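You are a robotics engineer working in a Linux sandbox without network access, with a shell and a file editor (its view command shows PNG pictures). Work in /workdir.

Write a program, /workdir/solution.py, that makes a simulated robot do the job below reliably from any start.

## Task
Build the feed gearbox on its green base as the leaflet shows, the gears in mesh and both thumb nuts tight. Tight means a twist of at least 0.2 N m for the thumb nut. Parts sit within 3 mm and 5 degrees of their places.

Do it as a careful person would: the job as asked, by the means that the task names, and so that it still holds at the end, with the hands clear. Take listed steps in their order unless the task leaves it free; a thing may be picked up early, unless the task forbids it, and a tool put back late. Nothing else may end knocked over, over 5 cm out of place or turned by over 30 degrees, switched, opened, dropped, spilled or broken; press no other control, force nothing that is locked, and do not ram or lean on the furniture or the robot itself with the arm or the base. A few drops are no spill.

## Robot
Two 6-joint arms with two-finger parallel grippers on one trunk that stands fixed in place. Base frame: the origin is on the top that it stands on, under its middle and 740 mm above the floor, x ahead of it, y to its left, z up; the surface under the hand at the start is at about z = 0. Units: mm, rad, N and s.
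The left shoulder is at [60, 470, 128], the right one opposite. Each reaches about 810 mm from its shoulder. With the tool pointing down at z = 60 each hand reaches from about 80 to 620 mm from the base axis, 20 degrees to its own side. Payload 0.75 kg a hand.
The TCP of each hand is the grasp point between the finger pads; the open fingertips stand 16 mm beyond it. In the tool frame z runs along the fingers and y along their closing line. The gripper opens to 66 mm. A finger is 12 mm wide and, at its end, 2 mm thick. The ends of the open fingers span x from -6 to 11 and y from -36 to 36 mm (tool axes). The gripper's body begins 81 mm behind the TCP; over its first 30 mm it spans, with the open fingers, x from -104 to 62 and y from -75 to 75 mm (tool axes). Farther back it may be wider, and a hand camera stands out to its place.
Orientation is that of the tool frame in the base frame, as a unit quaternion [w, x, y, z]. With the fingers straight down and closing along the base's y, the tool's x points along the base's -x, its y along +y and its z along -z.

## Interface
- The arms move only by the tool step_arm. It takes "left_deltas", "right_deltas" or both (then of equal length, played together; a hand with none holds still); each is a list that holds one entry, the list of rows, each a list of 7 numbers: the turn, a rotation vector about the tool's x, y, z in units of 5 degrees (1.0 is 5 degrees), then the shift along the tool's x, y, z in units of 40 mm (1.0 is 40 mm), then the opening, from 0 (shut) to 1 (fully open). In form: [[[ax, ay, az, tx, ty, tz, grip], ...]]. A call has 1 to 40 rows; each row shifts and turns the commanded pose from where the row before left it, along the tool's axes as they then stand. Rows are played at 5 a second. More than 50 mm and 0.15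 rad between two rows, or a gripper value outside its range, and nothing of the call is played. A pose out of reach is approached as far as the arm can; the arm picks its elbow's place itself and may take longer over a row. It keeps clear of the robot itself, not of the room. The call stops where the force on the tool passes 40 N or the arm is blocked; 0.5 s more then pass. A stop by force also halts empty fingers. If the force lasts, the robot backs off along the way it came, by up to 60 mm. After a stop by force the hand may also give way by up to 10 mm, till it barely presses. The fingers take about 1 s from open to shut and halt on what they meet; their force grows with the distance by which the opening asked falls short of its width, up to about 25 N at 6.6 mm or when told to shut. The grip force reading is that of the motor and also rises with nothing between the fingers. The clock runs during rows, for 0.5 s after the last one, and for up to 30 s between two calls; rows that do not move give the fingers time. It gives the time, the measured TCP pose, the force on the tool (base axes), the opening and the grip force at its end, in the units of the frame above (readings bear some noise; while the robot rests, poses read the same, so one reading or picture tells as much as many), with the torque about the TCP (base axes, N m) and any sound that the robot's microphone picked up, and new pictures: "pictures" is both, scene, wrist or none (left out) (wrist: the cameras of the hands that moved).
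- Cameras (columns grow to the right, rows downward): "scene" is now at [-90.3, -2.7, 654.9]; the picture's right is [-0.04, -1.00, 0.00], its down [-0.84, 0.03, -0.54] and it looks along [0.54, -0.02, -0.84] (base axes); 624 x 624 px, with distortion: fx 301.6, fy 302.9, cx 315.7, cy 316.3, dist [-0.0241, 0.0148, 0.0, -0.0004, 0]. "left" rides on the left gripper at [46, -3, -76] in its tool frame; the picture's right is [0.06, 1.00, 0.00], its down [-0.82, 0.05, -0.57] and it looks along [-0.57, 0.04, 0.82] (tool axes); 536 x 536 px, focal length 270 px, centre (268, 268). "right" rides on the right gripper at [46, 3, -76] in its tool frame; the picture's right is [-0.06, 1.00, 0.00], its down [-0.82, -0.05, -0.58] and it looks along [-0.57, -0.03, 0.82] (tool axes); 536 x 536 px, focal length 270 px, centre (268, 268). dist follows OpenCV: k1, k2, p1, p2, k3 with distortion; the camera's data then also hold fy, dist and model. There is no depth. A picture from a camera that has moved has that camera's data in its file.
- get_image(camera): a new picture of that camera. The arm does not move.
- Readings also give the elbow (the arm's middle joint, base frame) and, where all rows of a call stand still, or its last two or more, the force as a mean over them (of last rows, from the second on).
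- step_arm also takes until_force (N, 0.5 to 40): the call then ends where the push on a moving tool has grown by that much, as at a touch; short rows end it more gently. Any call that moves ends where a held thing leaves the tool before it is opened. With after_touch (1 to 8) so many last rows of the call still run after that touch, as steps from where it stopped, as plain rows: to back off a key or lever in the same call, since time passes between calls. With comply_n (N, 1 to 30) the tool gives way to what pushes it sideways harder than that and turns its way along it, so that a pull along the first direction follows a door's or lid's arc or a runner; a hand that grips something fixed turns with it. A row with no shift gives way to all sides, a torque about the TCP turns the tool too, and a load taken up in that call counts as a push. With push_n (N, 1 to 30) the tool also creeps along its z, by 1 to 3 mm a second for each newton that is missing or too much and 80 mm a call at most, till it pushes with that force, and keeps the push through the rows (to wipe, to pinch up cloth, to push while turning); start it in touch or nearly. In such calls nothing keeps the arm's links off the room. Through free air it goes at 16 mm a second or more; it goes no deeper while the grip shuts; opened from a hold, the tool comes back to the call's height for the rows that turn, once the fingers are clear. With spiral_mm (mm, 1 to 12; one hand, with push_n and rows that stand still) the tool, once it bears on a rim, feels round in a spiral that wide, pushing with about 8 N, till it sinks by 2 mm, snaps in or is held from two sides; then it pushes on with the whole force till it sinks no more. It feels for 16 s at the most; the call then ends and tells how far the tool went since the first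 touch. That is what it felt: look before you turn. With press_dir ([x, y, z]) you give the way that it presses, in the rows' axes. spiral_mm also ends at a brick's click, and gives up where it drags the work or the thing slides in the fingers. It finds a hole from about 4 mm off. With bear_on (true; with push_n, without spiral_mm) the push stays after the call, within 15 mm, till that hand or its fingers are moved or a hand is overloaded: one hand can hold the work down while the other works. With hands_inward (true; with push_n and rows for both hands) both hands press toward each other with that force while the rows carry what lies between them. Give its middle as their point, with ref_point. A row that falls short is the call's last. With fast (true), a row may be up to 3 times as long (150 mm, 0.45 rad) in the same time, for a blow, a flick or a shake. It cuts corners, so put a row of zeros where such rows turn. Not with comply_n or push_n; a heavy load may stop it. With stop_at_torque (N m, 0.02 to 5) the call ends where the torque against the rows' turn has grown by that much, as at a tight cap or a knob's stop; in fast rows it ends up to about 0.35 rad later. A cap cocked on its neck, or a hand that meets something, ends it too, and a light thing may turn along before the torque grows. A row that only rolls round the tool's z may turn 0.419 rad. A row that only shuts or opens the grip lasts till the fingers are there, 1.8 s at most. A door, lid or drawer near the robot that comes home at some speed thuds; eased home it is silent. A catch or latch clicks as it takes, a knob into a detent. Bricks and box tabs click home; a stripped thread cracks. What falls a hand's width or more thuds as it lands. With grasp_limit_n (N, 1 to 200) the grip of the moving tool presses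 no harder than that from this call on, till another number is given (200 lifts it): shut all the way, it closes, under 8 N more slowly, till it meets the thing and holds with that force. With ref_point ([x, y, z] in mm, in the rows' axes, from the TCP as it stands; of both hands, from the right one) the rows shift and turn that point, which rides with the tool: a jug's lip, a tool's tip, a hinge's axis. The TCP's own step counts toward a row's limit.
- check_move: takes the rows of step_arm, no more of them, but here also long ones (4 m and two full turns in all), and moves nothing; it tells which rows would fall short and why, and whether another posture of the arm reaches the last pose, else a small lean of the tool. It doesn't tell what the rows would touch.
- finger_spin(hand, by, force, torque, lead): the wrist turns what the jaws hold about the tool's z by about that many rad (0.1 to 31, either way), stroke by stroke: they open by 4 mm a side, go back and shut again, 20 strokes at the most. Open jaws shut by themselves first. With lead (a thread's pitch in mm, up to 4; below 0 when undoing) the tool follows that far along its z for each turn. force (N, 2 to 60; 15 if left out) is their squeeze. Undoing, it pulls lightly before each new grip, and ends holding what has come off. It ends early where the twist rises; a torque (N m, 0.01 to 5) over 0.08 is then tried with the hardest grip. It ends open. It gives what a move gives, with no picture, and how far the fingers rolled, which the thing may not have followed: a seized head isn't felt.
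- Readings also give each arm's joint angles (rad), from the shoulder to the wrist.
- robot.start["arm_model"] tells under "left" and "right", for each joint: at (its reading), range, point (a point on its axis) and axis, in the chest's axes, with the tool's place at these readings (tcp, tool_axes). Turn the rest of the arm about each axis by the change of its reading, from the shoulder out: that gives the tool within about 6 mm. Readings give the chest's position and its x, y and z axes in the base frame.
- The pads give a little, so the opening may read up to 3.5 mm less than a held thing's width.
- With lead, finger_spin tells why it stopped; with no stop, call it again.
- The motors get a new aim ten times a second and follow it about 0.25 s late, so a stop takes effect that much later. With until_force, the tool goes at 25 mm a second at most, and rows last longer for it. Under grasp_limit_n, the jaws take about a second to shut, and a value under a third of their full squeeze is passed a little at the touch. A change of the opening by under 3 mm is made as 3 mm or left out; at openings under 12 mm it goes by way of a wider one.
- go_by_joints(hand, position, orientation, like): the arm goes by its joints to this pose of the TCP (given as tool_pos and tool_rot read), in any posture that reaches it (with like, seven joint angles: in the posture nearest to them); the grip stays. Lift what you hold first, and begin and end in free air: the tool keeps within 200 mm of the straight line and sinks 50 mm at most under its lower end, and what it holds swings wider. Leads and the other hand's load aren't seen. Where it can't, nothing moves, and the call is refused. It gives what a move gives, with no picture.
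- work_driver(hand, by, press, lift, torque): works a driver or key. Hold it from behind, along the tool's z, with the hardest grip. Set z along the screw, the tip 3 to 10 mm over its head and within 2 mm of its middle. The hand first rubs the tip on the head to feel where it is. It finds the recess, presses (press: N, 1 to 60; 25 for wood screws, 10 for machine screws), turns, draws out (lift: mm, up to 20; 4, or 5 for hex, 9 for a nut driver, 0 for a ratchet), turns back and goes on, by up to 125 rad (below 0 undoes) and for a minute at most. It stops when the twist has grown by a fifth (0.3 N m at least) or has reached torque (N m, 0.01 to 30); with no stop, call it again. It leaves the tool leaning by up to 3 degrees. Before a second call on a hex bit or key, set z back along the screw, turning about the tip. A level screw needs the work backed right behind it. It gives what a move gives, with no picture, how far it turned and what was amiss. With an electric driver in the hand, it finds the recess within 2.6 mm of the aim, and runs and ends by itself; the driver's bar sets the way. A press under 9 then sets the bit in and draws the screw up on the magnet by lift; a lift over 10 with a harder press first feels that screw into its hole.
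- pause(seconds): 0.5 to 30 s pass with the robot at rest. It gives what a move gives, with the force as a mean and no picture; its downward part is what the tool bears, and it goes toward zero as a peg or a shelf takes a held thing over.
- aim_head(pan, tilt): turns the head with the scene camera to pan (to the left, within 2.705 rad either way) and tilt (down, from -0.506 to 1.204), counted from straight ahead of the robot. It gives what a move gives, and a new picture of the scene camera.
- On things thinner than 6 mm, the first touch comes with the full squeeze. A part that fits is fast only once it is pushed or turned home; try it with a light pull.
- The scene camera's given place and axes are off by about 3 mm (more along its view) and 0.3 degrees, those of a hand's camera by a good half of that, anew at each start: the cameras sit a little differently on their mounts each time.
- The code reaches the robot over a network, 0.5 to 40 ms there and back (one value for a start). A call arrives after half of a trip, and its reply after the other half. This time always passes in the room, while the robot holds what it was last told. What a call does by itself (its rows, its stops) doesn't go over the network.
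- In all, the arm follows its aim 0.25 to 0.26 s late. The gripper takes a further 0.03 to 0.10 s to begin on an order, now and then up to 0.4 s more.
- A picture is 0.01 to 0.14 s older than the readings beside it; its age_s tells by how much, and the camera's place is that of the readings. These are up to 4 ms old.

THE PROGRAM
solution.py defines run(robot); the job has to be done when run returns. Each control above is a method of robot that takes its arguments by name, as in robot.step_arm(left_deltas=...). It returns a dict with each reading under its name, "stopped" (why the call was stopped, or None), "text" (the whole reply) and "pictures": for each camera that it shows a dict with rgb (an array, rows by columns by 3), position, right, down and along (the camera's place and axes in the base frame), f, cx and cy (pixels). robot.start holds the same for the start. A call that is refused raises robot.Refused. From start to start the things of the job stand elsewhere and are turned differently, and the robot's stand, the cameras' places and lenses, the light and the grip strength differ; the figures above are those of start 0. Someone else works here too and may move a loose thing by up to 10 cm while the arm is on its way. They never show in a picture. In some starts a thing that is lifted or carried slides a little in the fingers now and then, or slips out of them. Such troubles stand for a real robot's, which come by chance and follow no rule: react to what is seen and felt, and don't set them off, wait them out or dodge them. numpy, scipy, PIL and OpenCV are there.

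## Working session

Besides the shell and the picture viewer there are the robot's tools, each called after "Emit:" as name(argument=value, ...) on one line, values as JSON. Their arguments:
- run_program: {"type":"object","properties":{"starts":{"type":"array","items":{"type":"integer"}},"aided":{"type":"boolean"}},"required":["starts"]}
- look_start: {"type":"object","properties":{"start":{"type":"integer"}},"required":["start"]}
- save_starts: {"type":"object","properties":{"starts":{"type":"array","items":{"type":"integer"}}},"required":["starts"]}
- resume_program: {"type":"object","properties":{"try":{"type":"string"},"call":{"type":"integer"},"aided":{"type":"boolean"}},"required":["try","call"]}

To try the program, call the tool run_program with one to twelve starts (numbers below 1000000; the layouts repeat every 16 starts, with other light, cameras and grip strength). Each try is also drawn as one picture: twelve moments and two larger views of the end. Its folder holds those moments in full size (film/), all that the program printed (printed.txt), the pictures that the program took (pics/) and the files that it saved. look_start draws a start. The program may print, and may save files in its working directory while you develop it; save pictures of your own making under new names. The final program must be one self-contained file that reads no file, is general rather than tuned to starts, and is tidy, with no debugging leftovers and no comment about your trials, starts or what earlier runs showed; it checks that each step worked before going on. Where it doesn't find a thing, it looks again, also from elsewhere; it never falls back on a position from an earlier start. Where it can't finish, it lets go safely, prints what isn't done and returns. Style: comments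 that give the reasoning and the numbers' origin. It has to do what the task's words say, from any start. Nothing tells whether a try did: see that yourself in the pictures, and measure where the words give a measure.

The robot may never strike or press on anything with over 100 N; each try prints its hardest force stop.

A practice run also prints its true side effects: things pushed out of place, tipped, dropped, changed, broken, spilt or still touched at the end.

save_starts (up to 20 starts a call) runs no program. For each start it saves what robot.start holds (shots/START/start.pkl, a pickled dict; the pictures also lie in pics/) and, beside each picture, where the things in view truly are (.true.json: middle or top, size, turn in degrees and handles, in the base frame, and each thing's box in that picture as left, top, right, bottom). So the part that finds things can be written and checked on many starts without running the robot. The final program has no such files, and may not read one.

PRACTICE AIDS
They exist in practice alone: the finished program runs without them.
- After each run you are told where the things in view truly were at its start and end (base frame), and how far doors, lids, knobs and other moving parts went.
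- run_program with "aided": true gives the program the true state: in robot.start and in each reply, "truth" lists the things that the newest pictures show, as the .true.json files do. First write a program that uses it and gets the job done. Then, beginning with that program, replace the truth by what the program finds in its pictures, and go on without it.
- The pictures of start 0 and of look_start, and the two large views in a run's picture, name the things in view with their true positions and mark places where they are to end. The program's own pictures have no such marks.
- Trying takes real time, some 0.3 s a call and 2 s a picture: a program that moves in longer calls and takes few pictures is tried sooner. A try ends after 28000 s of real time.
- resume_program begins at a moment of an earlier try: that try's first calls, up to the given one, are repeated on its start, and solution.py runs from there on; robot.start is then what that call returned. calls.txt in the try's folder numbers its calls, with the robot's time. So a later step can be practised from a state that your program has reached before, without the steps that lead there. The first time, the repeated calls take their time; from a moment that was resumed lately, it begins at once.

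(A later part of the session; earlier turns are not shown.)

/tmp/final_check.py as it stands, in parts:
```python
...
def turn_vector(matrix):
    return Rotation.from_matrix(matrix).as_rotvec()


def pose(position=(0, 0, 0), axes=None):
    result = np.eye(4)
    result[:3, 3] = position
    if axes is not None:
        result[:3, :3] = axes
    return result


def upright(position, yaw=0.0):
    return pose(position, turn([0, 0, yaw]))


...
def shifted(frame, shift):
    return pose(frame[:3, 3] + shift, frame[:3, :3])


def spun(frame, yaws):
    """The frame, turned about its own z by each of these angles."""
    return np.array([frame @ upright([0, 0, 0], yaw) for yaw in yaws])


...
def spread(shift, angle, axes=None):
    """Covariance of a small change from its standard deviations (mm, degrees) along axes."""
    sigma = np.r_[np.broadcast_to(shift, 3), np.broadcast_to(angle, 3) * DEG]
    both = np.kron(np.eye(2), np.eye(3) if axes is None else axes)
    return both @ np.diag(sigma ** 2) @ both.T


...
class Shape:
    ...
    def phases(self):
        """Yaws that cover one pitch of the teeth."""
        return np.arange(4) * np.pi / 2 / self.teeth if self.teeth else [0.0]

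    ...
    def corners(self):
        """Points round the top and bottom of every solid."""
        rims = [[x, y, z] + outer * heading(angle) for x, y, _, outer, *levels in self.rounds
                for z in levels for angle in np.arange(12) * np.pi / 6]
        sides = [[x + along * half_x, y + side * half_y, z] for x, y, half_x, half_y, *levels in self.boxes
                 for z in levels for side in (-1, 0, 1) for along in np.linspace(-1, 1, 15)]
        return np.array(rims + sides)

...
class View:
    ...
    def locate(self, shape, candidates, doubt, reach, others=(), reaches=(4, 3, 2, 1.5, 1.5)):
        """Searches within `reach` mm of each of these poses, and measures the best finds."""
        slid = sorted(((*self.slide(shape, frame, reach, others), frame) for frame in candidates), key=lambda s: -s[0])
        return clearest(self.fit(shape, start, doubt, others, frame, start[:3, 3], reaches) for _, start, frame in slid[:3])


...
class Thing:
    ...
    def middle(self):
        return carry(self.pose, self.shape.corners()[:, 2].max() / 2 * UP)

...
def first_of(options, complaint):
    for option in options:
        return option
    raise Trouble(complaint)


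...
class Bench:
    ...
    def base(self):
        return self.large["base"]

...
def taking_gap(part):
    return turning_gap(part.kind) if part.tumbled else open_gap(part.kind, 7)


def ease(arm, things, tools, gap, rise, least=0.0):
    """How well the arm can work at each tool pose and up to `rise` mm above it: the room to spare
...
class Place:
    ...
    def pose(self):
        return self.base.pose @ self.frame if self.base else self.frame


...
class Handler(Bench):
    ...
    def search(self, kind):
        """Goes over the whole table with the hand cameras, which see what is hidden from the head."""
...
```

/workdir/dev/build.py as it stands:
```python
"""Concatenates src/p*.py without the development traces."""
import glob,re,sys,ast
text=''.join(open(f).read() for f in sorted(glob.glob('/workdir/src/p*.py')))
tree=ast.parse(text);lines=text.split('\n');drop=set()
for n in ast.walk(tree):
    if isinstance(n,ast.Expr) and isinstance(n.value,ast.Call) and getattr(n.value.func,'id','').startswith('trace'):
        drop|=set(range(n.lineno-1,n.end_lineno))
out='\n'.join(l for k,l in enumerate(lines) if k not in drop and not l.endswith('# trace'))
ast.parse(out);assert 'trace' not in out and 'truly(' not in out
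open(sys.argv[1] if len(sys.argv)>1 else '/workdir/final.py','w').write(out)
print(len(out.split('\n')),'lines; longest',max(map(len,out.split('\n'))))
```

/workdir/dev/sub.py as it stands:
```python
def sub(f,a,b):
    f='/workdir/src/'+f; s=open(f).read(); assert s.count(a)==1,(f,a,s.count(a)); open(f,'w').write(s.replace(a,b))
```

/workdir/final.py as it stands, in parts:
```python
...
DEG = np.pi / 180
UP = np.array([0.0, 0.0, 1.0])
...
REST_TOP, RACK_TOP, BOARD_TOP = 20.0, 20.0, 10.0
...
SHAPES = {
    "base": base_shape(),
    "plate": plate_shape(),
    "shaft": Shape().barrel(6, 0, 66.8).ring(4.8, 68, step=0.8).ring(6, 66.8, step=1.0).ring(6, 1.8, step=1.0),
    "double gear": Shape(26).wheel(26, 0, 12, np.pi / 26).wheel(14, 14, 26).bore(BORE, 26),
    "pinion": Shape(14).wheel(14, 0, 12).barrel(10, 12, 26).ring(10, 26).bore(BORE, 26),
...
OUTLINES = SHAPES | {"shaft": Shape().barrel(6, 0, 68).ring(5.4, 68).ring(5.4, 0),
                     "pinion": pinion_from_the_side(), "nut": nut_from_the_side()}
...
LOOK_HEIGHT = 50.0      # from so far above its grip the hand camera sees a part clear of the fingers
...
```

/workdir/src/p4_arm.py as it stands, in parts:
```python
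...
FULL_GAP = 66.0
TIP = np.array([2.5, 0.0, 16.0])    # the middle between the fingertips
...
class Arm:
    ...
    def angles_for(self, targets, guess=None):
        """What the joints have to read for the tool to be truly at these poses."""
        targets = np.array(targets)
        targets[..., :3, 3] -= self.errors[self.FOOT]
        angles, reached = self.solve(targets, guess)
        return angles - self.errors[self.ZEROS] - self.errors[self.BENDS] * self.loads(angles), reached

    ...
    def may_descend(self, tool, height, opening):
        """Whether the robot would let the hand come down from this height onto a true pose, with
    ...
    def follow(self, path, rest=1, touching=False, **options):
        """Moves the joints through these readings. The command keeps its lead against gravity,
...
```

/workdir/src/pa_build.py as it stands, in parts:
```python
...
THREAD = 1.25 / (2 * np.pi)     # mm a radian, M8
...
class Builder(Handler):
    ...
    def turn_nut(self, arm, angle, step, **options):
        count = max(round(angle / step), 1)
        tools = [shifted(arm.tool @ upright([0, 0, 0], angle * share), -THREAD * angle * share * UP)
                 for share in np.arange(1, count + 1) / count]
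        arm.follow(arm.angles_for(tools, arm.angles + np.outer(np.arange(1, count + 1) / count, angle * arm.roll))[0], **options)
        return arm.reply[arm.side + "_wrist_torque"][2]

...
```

```bash
cd /workdir; cat src/p4_arm.py
```

```text
# ======================================================================================
# The hand, in the tool frame. A finger's points give y from the face of its pad outward;
# they were measured in the hand camera's pictures, the body is that of the data sheet.
# ======================================================================================

FULL_GAP = 66.0
TIP = np.array([2.5, 0.0, 16.0])    # the middle between the fingertips
FINGER_EDGES = np.array([[(5.5, -0.06, 16), (-1, -0.06, 16)], [(-2.71, 0.26, 12.6), (-21.73, 5.58, -39.4)],
                         [(9.09, 2.54, 12.6), (16.19, 20.14, -24.4)]])
FINGER_OUTLINE = np.array([(7.5, 2, 16), (7.5, 0, 16), (-2, 0, 16), (-22, 5.6, -40), (-30, 7.5, -62),
                           (-30, 90, -62), (30, 60, -50), (16.2, 20.1, -24.4)])
# The robot keeps its hand off its own foot. By check_move, that leaves these points of the hand
# about so far from the foot's axis, give or take 15 mm.
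GUARDED, GUARD_RADIUS = np.array([(0, 48, -75), (0, -48, -75), (17, 0, -126), (-37, 0, -227)]), 152


def both_fingers(points, gap):
    return [(points + [0, gap / 2, 0]) * [1, side, 1] for side in (1, -1)]


def finger_shape(gap):
    shape = Shape()
    for start, end in np.vstack(both_fingers(FINGER_EDGES, gap)):
        shape.line(start, end, 1.5)
    return shape


def hand_points(gap):
    """Points on the fingers, the body with its camera and the wrist, and the room each needs:
    little at the fingertips, which are set with care, and more where the points lie wide apart."""
    finger = [(x, y, 16 - h) for h in (0, 5, 11, 18, 27, 38, 52, 66, 82)
              for x in np.linspace(-3 - 0.36 * h, 8 + 0.3 * h, 3 + h // 30) for y in (0.09 * h, 2 + 0.48 * h)]
    body = [(x, y, z) for x in np.linspace(-104, 62, 9) for y in np.linspace(-75, 75, 7) for z in (-81, -111)
            if z == -81 or abs(y) == 75 or x in (-104, 62)]
    camera = [(x, y, -68) for x in (40, 66) for y in (-20, 0, 20)]
    wrist = [(55 * np.cos(a), 55 * np.sin(a), z) for a in np.arange(8) * np.pi / 4 for z in (-150, -190, -235)]
    points = np.vstack(both_fingers(np.array(finger), gap) + [body, camera, wrist])
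    return points, np.interp(points[:, 2], [-68, -50, 16], [8, 3, 1])


# ======================================================================================
# An arm: where it truly is for what it reads, and how to bring it to a true pose.
# ======================================================================================

JOINTS = [0, 1, 3, 4, 5, 6]         # the readings list a seventh joint that never moves


class Arm:
    # Errors that are calibrated, with their expected sizes: the joints' zeros (rad), their
    # bending under gravity (rad per N m), the foot's place and the camera's mount (mm, rad).
    ZEROS, BENDS, FOOT, MOUNT = np.s_[:6], np.s_[6:12], np.s_[12:15], np.s_[15:]
    SIZES = np.r_[[2.5 * DEG] * 6, [0.003] * 6, 5, 5, 1.5, [2.0] * 3, [0.2 * DEG] * 3]

    def __init__(self, robot, side):
        self.robot, self.side = robot, side
        model, chest = robot.start["arm_model"][side], np.array(robot.start["chest position"])
        self.zero = np.array(model["at"])[JOINTS]
        self.limits = np.array(model["range"])[JOINTS].T
        self.origins = np.array(model["point"])[JOINTS] + chest
        self.axes = unit(np.array(model["axis"])[JOINTS])
        self.rest = pose(model["tcp"] + chest, square_axes(np.transpose(model["tool_axes"])))
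        self.shoulder = self.origins[1]
        # What a radian of turn about the tool's z does to the joints: the arms are mirror images.
        self.roll = np.r_[np.zeros(5), np.sign(self.axes[5] @ self.rest[:3, 2])]
        self.mount = pose([46, -3 if side == "left" else 3, -76],
                          (inverse(self.rest) @ View(robot.start["pictures"][side]).camera)[:3, :3])
        self.usual, self.sizes = np.zeros(len(self.SIZES)), self.SIZES.copy()
        self.errors = self.usual.copy()
        self.sightings = []
        self.answers = {}   # what the robot has said about poses near its foot
        self.opening = FULL_GAP
        self.slack = self.lead = self.aim = np.zeros(6)
        # The thing in the fingers, and its pose in the tool frame: as last seen, and as it was taken.
        self.part = self.hold = self.first_hold = None
        self.lost = None    # a part that has slipped out and is not looked for yet, and where it did
        self.note(robot.start)
        self.guess_command()

    # ---------------------------------------------------------------- kinematics

    def chain(self, angles):
        """Tool poses, and the joints' origins and axes, for one set of angles or many."""
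        turns = np.asarray(angles) - self.zero
        frame = np.broadcast_to(np.eye(4), turns.shape[:-1] + (4, 4))
        origins, axes = [], []
        for k, (origin, axis) in enumerate(zip(self.origins, self.axes)):
            origins.append(frame[..., :3, :3] @ origin + frame[..., :3, 3])
            axes.append(frame[..., :3, :3] @ axis)
            twist = np.zeros((4, 4))
            twist[:3, :3], twist[:3, 3] = np.cross(np.eye(3), axis), np.cross(origin, axis)
            angle = turns[..., k, None, None]
            frame = frame @ (np.eye(4) + np.sin(angle) * twist + (1 - np.cos(angle)) * (twist @ twist))
        return frame @ self.rest, np.stack(origins, -2), np.stack(axes, -2)

    def jacobian(self, angles):
        tool, origins, axes = self.chain(angles)
        return tool, np.concatenate([np.cross(axes, tool[..., None, :3, 3] - origins), axes], -1).swapaxes(-1, -2)

    def solve(self, targets, guess=None):
        """Joint angles for tool poses, elbow up, and whether they get there."""
        if guess is None:
            # Waist toward the target, a middle reach, and the roll that gives the target's yaw.
            waist = self.bearing(targets[..., :3, 3]) - self.bearing(self.rest[:3, 3])
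            yaw = np.arctan2(-targets[..., 0, 1], targets[..., 1, 1])
            guess = np.tile([0, 0.4, 1.2, 0, 1.4, 0], waist.shape + (1,))
            guess[..., 0] = self.zero[0] + waist * self.axes[0, 2]
            guess[..., 5] = wrap(self.zero[5] + (yaw - waist) * self.axes[5, 2])
        angles = np.array(np.broadcast_to(guess, targets.shape[:-2] + (6,)))
        scale = np.array([1, 1, 1, 200, 200, 200])
        for _ in range(20):
            tool, slopes = self.jacobian(angles)
            spin = np.cross(tool[..., :3, :3], targets[..., :3, :3], axis=-2).sum(-1) / 2
            miss = np.concatenate([targets[..., :3, 3] - tool[..., :3, 3], spin], -1) * scale
            if np.abs(miss).max() < 0.005:
                break
            slopes = (slopes * scale[:, None]).swapaxes(-1, -2)
            step = np.linalg.solve(slopes @ slopes.swapaxes(-1, -2) + 25 * np.eye(6), slopes @ miss[..., None])[..., 0]
            angles += step / np.maximum(np.abs(step).max(-1, keepdims=True) / 0.4, 1)
        return angles, np.abs(miss).max(-1) < 0.5

    def bearing(self, points):
        return np.arctan2(points[..., 1] - self.shoulder[1], points[..., 0] - self.shoulder[0])

    def off_foot(self, angles):
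        """How much nearer to the foot the robot would let the hand come. It goes by the readings."""
        tools = self.chain(angles)[0]
        points = GUARDED @ tools[..., :3, :3].swapaxes(-1, -2) + tools[..., None, :3, 3]
        return np.linalg.norm(points[..., :2] - self.shoulder[:2], axis=-1).min(-1) - GUARD_RADIUS

    def loads(self, angles):
        """Gravity's torque on each joint (N m), from rough masses at elbow, wrist and hand."""
        tool, origins, axes = self.chain(angles)
        hand = tool[..., :3, 3] - 100 * tool[..., :3, 2]
        torque = np.zeros(np.shape(angles))
        for place, newtons, joints in [(origins[..., 2, :], 8, 2), (origins[..., 4, :], 7, 4), (hand, 8, 6)]:
            torque[..., :joints] -= newtons / 1000 * np.cross(axes, place[..., None, :] - origins)[..., :joints, 2]
        return torque

    # ---------------------------------------------------------------- calibration

    def true_tool(self, angles, errors=None):
        errors = self.errors if errors is None else errors
        tool = self.chain(angles + errors[self.ZEROS] + errors[self.BENDS] * self.loads(angles))[0]
        tool[..., :3, 3] += errors[self.FOOT]
        return tool

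    def true_mount(self, errors=None):
        return changed(self.mount, (self.errors if errors is None else errors)[self.MOUNT])

    def angles_for(self, targets, guess=None):
        """What the joints have to read for the tool to be truly at these poses."""
        targets = np.array(targets)
        targets[..., :3, 3] -= self.errors[self.FOOT]
        angles, reached = self.solve(targets, guess)
        return angles - self.errors[self.ZEROS] - self.errors[self.BENDS] * self.loads(angles), reached

    @property
    def tool(self):
        return self.true_tool(self.angles)

    def learn(self, view, sighting, frame, doubt):
        """Refits the errors, with a new sighting of a thing whose pose is known within `doubt`."""
        lever = np.eye(6)
        lever[:3, 3:] = np.cross(np.eye(3), view.camera[:3, 3] - sighting.pose[:3, 3])
        # Play in the gears leaves about 0.4 mm and 0.1 degrees that no calibration explains.
        covariance = np.linalg.inv(sighting.weight + 1e-3 * np.eye(6)) + doubt + lever @ spread(0.4, 0.1) @ lever.T
        self.sightings.append((self.angles, inverse(view.camera) @ sighting.pose, frame,
                               np.linalg.inv(np.linalg.cholesky(covariance))))
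        self.refit()

    def refit(self):
        angles, seen, known, whiten = (np.array(column) for column in zip(*self.sightings))

        def misfit(scaled):
            errors = self.usual + scaled * self.sizes
            found = self.true_tool(angles, errors) @ self.true_mount(errors) @ seen
            miss = np.c_[found[:, :3, 3] - known[:, :3, 3],
                         turn_vector(found[:, :3, :3] @ known[:, :3, :3].swapaxes(1, 2))]
            return np.r_[scaled, (whiten @ miss[..., None]).ravel()]

        start = (self.errors - self.usual) / self.sizes
        self.errors = self.usual + self.sizes * least_squares(misfit, start, loss="soft_l1", f_scale=3).x

    def set_mount(self, change):
        self.usual[self.MOUNT], self.sizes[self.MOUNT] = change, np.r_[[0.4] * 3, [0.15 * DEG] * 3]
        self.refit()

    def check_mount(self, view):
        """Where this picture of the open fingers puts the camera in the tool frame. A finger has
        several edges close together, so the fit is begun all over the mount's tolerance."""
        fingers, shape = View(view.picture, self.mount), finger_shape(self.gap)
        found = clearest(fingers.fit(shape, pose(shift), spread(2.5, 0.17), (), np.eye(4), self.mount[:3, 3], (6, 4, 3, 2, 1.5))
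                         for shift in itertools.product((-4, 0, 4), (-3, 0, 3), (-6, -2, 2, 6)))
        return change_between(self.mount, inverse(found.pose) @ self.mount), found.score

    # ---------------------------------------------------------------- moving

    def note(self, reply):
        self.reply = reply
        w, x, y, z = reply[self.side + "_tool_rot"]
        read = pose(reply[self.side + "_tool_pos"], Rotation.from_quat([x, y, z, w]).as_matrix())
        # The pose is read more finely than the joints, so the angles are worked back from it.
        self.angles = self.solve(read, np.array(reply[self.side + "_joint angles"])[JOINTS])[0]
        self.gap = reply[self.side + "_finger_gap"]
        return reply

    def guess_command(self):
        """After a stop the commanded pose is not told: it lies above the reading by
        the sag of the soft joints, which is 2 mrad for each N m of gravity."""
        self.command = self.chain(self.angles - 0.002 * self.loads(self.angles) + self.slack)[0]

    def deltas(self, commands, opening):
        """Commanded poses as the rows of a call."""
        steps = [inverse(before) @ after for before, after in zip([self.command, *commands], commands)]
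        return {self.side + "_deltas": [[np.r_[turn_vector(step[:3, :3]) / (5 * DEG), step[:3, 3] / 40, opening / FULL_GAP].tolist()
                                         for step in steps]]}

    def may_descend(self, tool, height, opening):
        """Whether the robot would let the hand come down from this height onto a true pose, with
        4 mm to spare. Near the foot, only the robot itself can tell."""
        outward = unit((tool[:3, 3] - self.shoulder) * [1, 1, 0])
        angles = self.angles_for([shifted(tool, up * UP + out * outward)
                                  for up, out in [(height + 60, 60), (height, -4), (height / 2, -4), (0, -4)]])[0]
        if self.off_foot(angles).min() > 20:
            return True
        key = tool.round(1).tobytes()
        if key not in self.answers:
            way = self.chain(np.vstack([np.linspace(self.angles, angles[0], 8)[1:], angles[1:]]))[0]
            self.answers[key] = "fall short" not in self.robot.check_move(**self.deltas(way, opening))["text"]
            trace("asked", None, (), self.answers[key], self.off_foot(angles).min(), np.arccos(-tool[2, 2]) / DEG, tool[:3, 3])
        return self.answers[key]

    def play(self, commands, **options):
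        """Sends commanded poses as rows, 40 to a call, until they are done or stopped."""
        for first in range(0, len(commands), 40):
            last = first + 40 >= len(commands)
            call = options if last else {k: v for k, v in options.items() if k != "pictures"}
            reply = self.note(self.robot.step_arm(**self.deltas(commands[first:first + 40], self.opening), **call))
            self.command = commands[first:first + 40][-1]
            fell_short = "out of reach" in reply["text"]
            trace_short(self, commands[first:first + 40], reply, fell_short)
            if reply["stopped"] or fell_short:
                self.guess_command()
            if self.part and self.gap < GRIPS[self.part.kind][0] - 6:
                self.lost, self.part = (self.part, self.tool[:3, 3]), None
                raise Trouble("it slipped out of the fingers")
            # Near its foot, the robot may only cut off the 10 mm by which the command leads the hand.
            if fell_short and np.linalg.norm(reply[self.side + "_tool_pos"] - commands[-1][:3, 3]) > 10:
                raise Trouble(f"the {self.side} arm fell short of its goal")
            if reply["stopped"]:
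                if "stop_at_torque" in options:
                    break
                raise Trouble(f"the {self.side} arm was {reply['stopped']}")
        return reply

    def grip(self, opening, **options):
        self.opening = min(opening, FULL_GAP)
        return self.play([self.command], **options)

    def dead_band(self, angles):
        """How far each joint's command has to lead it to overcome its friction (rad)."""
        reach = np.hypot(*(self.chain(angles)[0][:2, 3] - self.shoulder[:2]))
        return np.array([4.5, 1.5 + 0.019 * reach, 7.5, 2, 2, 4]) / 1000

    def settle(self):
        """Takes the present readings as the aim, and what the command leads them by as the sag."""
        self.aim = self.angles
        self.lead = self.solve(self.command, self.angles)[0] - self.angles - self.slack

    def follow(self, path, rest=1, touching=False, **options):
        """Moves the joints through these readings. The command keeps its lead against gravity,
        and crosses a joint's dead band where that joint turns back. A hand that is touching
        something goes on from its last aim, so that its push does not build up from call to call."""
        if not touching:
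            self.settle()
        commands = []
        for angles in path:
            band = self.dead_band(angles)
            self.slack = np.clip(self.slack + 15 * (angles - self.aim), -band, band)
            commands.append(self.chain(angles + self.lead + self.slack)[0])
            self.aim = angles
        return self.play(self.in_steps(commands) + commands[-1:] * rest, **options)

    def in_steps(self, commands):
        """Divides what is too long for a row (50 mm, 0.15 rad)."""
        result = [self.command]
        for command in commands:
            start, change = result[-1], change_between(result[-1], command)
            count = int(max(np.linalg.norm(change[:3]) / 48, np.linalg.norm(change[3:]) / 0.145)) + 1
            result += [changed(start, change * (k + 1) / count) for k in range(count)]
        return result[1:]

    def line(self, target, step=25.0, start=None):
        """Readings along a straight line to a true pose, `step` mm a row."""
        start = self.angles if start is None else start
        first = self.true_tool(start)
        change = change_between(first, target)
        count = int(max(np.linalg.norm(change[:3]), 300 * np.linalg.norm(change[3:])) / step) + 1
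        return self.angles_for([changed(first, change * (k + 1) / count) for k in range(count)], start)[0]

    def lift(self, height, **options):
        """Straight up, or where the arm would have to stretch for that, drawing in as it rises."""
        inward = unit((self.shoulder - self.tool[:3, 3]) * [1, 1, 0])
        for share in (0, 0.3, 0.7):
            target = shifted(self.tool, height * (UP + share * inward))
            if self.angles_for(target, self.angles)[1]:
                return self.follow(self.line(target, 8), **options)

    def miss(self, target, point=TIP):
        """The change that would bring the tool to a true pose, at this point of the tool."""
        return change_between(self.tool, target, carry(self.tool, point))

    def come_down(self, target, heights, point=TIP, within=1.0, **options):
        """Lowers the tool onto a true pose by way of these heights. The joints keep turning the
        same way, so that each step takes out what friction left over from the one before."""
        for height in heights:
            self.follow(self.line(shifted(target, height * UP), 8), **options)
        for _ in range(4):
            miss = self.miss(target, point)
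            if np.hypot(*miss[:2]) < within and abs(miss[2]) < 1.5 * within:
                break
            # Each move lands with a fresh scatter of its own, so a full correction would overshoot.
            self.follow(self.line(changed(self.tool, 0.75 * miss, carry(self.tool, point)), 8), **options)
            # A hand that stays well above its aim rests on something, and would only press harder.
            if miss[2] < -4 and self.miss(target, point)[2] < 0.85 * miss[2]:
                break

    def arc(self, start, end):
        """Readings for a sweep by the joints, with the height changing evenly."""
        first, last = self.true_tool(start), self.true_tool(end)
        count = int(max(np.linalg.norm(last[:3, 3] - first[:3, 3]) / 36, np.abs(end - start).max() / 0.125)) + 1
        share = np.arange(1, count + 1) / count
        angles = start + share[:, None] * (end - start)
        tools = self.true_tool(angles)
        tools[:, 2, 3] = first[2, 3] + share * (last[2, 3] - first[2, 3])
        level, reached = self.angles_for(tools, angles)
        return np.where(reached[:, None], level, angles)

    def look(self):
        """The hand camera's picture, taken with the last move if there is one."""
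        picture = (self.reply.get("pictures") or {}).get(self.side)
        if picture is None or self.reply is self.robot.start:
            picture = self.robot.get_image(camera=self.side)["pictures"][self.side]
        view = View(picture, self.true_mount())
        blind = np.zeros(view.blind.shape, np.uint8)
        cv2.fillPoly(blind, [view.project(outline).astype(np.int32)
                             for outline in both_fingers(FINGER_OUTLINE, self.gap)], 1)
        view.blind = cv2.dilate(blind, np.ones((7, 7), np.uint8)) > 0
        view.camera = self.tool @ view.camera
        return view
```

```bash
cd /workdir; python3 dev/build.py /tmp/final_check.py; python3 - <<'E'
import ast,collections,re
src=open('/tmp/final_check.py').read();t=ast.parse(src)
names=collections.Counter()
for n in ast.walk(t):
    if isinstance(n,ast.Name) and isinstance(n.ctx,ast.Load): names[n.id]+=1
    if isinstance(n,ast.Attribute) and isinstance(n.ctx,ast.Load): names[n.attr]+=1
for n in ast.walk(t):
    if isinstance(n,(ast.FunctionDef,ast.ClassDef)) and not names[n.name] and not n.name.startswith('__'): print('unused def',n.name)
    if isinstance(n,ast.Name) and isinstance(n.ctx,ast.Store) and not names[n.id] and n.id!='_': print('unused name',n.id,n.lineno)
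    if isinstance(n,ast.Attribute) and isinstance(n.ctx,ast.Store) and not names[n.attr]: print('unused attr',n.attr,n.lineno)
    if isinstance(n,(ast.Import,ast.ImportFrom)):
        for a in n.names:
            if not names[a.asname or a.name]: print('unused import',a.name)
# locals assigned but never read, arguments never read
for f in ast.walk(t):
    if isinstance(f,ast.FunctionDef):
        ld={n.id for n in ast.walk(f) if isinstance(n,ast.Name) and isinstance(n.ctx,ast.Load)}
        st={n.id for n in ast.walk(f) if isinstance(n,ast.Name) and isinstance(n.ctx,ast.Store)}|{a.arg for a in f.args.args}
        u=st-ld-{'_','self'}
        if u: print('in',f.name,u)
print([ (i+1,l.strip()[:100]) for i,l in enumerate(src.split('\n')) if re.search(r'trial|start [0-9]|earlier run|debug|TODO|open\(|pickle',l)])
print(sum(len(l)>130 for l in src.split('\n')), 'lines over 130')
E
```

```text
2388 lines; longest 140
unused def run
[]
5 lines over 130
```

```bash
cd /workdir; awk 'length>125 {print FILENAME":"FNR": "length}' /tmp/final_check.py; awk 'length>128' /tmp/final_check.py; ls runs | tail -3
```

```text
/tmp/final_check.py:770: 128
/tmp/final_check.py:793: 132
/tmp/final_check.py:1521: 129
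/tmp/final_check.py:1567: 127
/tmp/final_check.py:1626: 127
/tmp/final_check.py:1638: 134
/tmp/final_check.py:1752: 135
/tmp/final_check.py:1776: 135
/tmp/final_check.py:1934: 126
/tmp/final_check.py:1981: 127
/tmp/final_check.py:2036: 140
/tmp/final_check.py:2089: 128
/tmp/final_check.py:2220: 129
        return {self.side + "_deltas": [[np.r_[turn_vector(step[:3, :3]) / (5 * DEG), step[:3, 3] / 40, opening / FULL_GAP].tolist()
        return np.where((likeness > 0.98).sum(0) < 3, ease(arm, things, tools, gap, rise, least) - 15 * likeness.sum(0), -np.inf)
            source, shape, turns = (sideways, OUTLINES[kind], bearings) if lean < 180 else (view, SHAPES[kind], SHAPES[kind].phases())
        grips = [(np.array([pose([*part.middle[:2], BOARD_TOP + 2 + 5 * abs(a[2, 0])] - a @ TIP, a) for a in axes]), taking_gap(part))]
        _, arm, tool, gap, shift = first_of((o for o in options if o[1].may_descend(o[2], LOOK_HEIGHT, o[3])), "no hand can get at it")
            pushed = view.locate(self.base.shape, spun(level, np.arange(-9, 10, 3) * DEG), spread([10, 10, 1.2], [0.3, 0.3, 3]), 25, others)
        arm.follow(arm.angles_for(tools, arm.angles + np.outer(np.arange(1, count + 1) / count, angle * arm.roll))[0], **options)
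049_start1016
050_start1016
051_start1022
```

```bash
cd /workdir; python3 - <<'E'
exec(open('/workdir/dev/sub.py').read())
sub('p4_arm.py','''        return {self.side + "_deltas": [[np.r_[turn_vector(step[:3, :3]) / (5 * DEG), step[:3, 3] / 40, opening / FULL_GAP].tolist()
                                         for step in steps]]}
''','''        rows = [np.r_[turn_vector(step[:3, :3]) / (5 * DEG), step[:3, 3] / 40, opening / FULL_GAP] for step in steps]
        return {self.side + "_deltas": [np.array(rows).tolist()]}
''')
sub('p9_handling.py','''        return np.where((likeness > 0.98).sum(0) < 3, ease(arm, things, tools, gap, rise, least) - 15 * likeness.sum(0), -np.inf)
''','''        value = ease(arm, things, tools, gap, rise, least) - 15 * likeness.sum(0)
        return np.where((likeness > 0.98).sum(0) < 3, value, -np.inf)
''')
sub('p9_handling.py','''            source, shape, turns = (sideways, OUTLINES[kind], bearings) if lean < 180 else (view, SHAPES[kind], SHAPES[kind].phases())
''','''            source, shape, turns = ((sideways, OUTLINES[kind], bearings) if lean < 180
                                    else (view, SHAPES[kind], SHAPES[kind].phases()))
''')
sub('p9_handling.py','''        grips = [(np.array([pose([*part.middle[:2], BOARD_TOP + 2 + 5 * abs(a[2, 0])] - a @ TIP, a) for a in axes]), taking_gap(part))]
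        if part.tumbled or corners[:, 2].max() < BOARD_TOP + 4:
            grips = []
''','''        pinching = np.array([pose([*part.middle[:2], BOARD_TOP + 2 + 5 * abs(a[2, 0])] - a @ TIP, a) for a in axes])
        grips = [] if part.tumbled or corners[:, 2].max() < BOARD_TOP + 4 else [(pinching, taking_gap(part))]
''')
sub('p9_handling.py','''        _, arm, tool, gap, shift = first_of((o for o in options if o[1].may_descend(o[2], LOOK_HEIGHT, o[3])), "no hand can get at it")
''','''        allowed = (option[1:] for option in options if option[1].may_descend(option[2], LOOK_HEIGHT, option[3]))
        arm, tool, gap, shift = first_of(allowed, "no hand can get at it")
''')
sub('pa_build.py','''            pushed = view.locate(self.base.shape, spun(level, np.arange(-9, 10, 3) * DEG), spread([10, 10, 1.2], [0.3, 0.3, 3]), 25, others)
''','''            pushed = view.locate(self.base.shape, spun(level, np.arange(-9, 10, 3) * DEG),
                                 spread([10, 10, 1.2], [0.3, 0.3, 3]), 25, others)
''')
sub('pa_build.py','''        tools = [shifted(arm.tool @ upright([0, 0, 0], angle * share), -THREAD * angle * share * UP)
                 for share in np.arange(1, count + 1) / count]
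        arm.follow(arm.angles_for(tools, arm.angles + np.outer(np.arange(1, count + 1) / count, angle * arm.roll))[0], **options)
''','''        turns = angle * np.arange(1, count + 1) / count
        tools = [shifted(arm.tool @ upright([0, 0, 0], turned), -THREAD * turned * UP) for turned in turns]
        arm.follow(arm.angles_for(tools, arm.angles + np.outer(turns, arm.roll))[0], **options)
''')
E
python3 dev/build.py solution.py; python3 -c "import solution"; cp solution.py dev/final_c.py; rm -rf dev/src_c; cp -r src dev/src_c; rm -rf __pycache__
```

```text
2391 lines; longest 128
```

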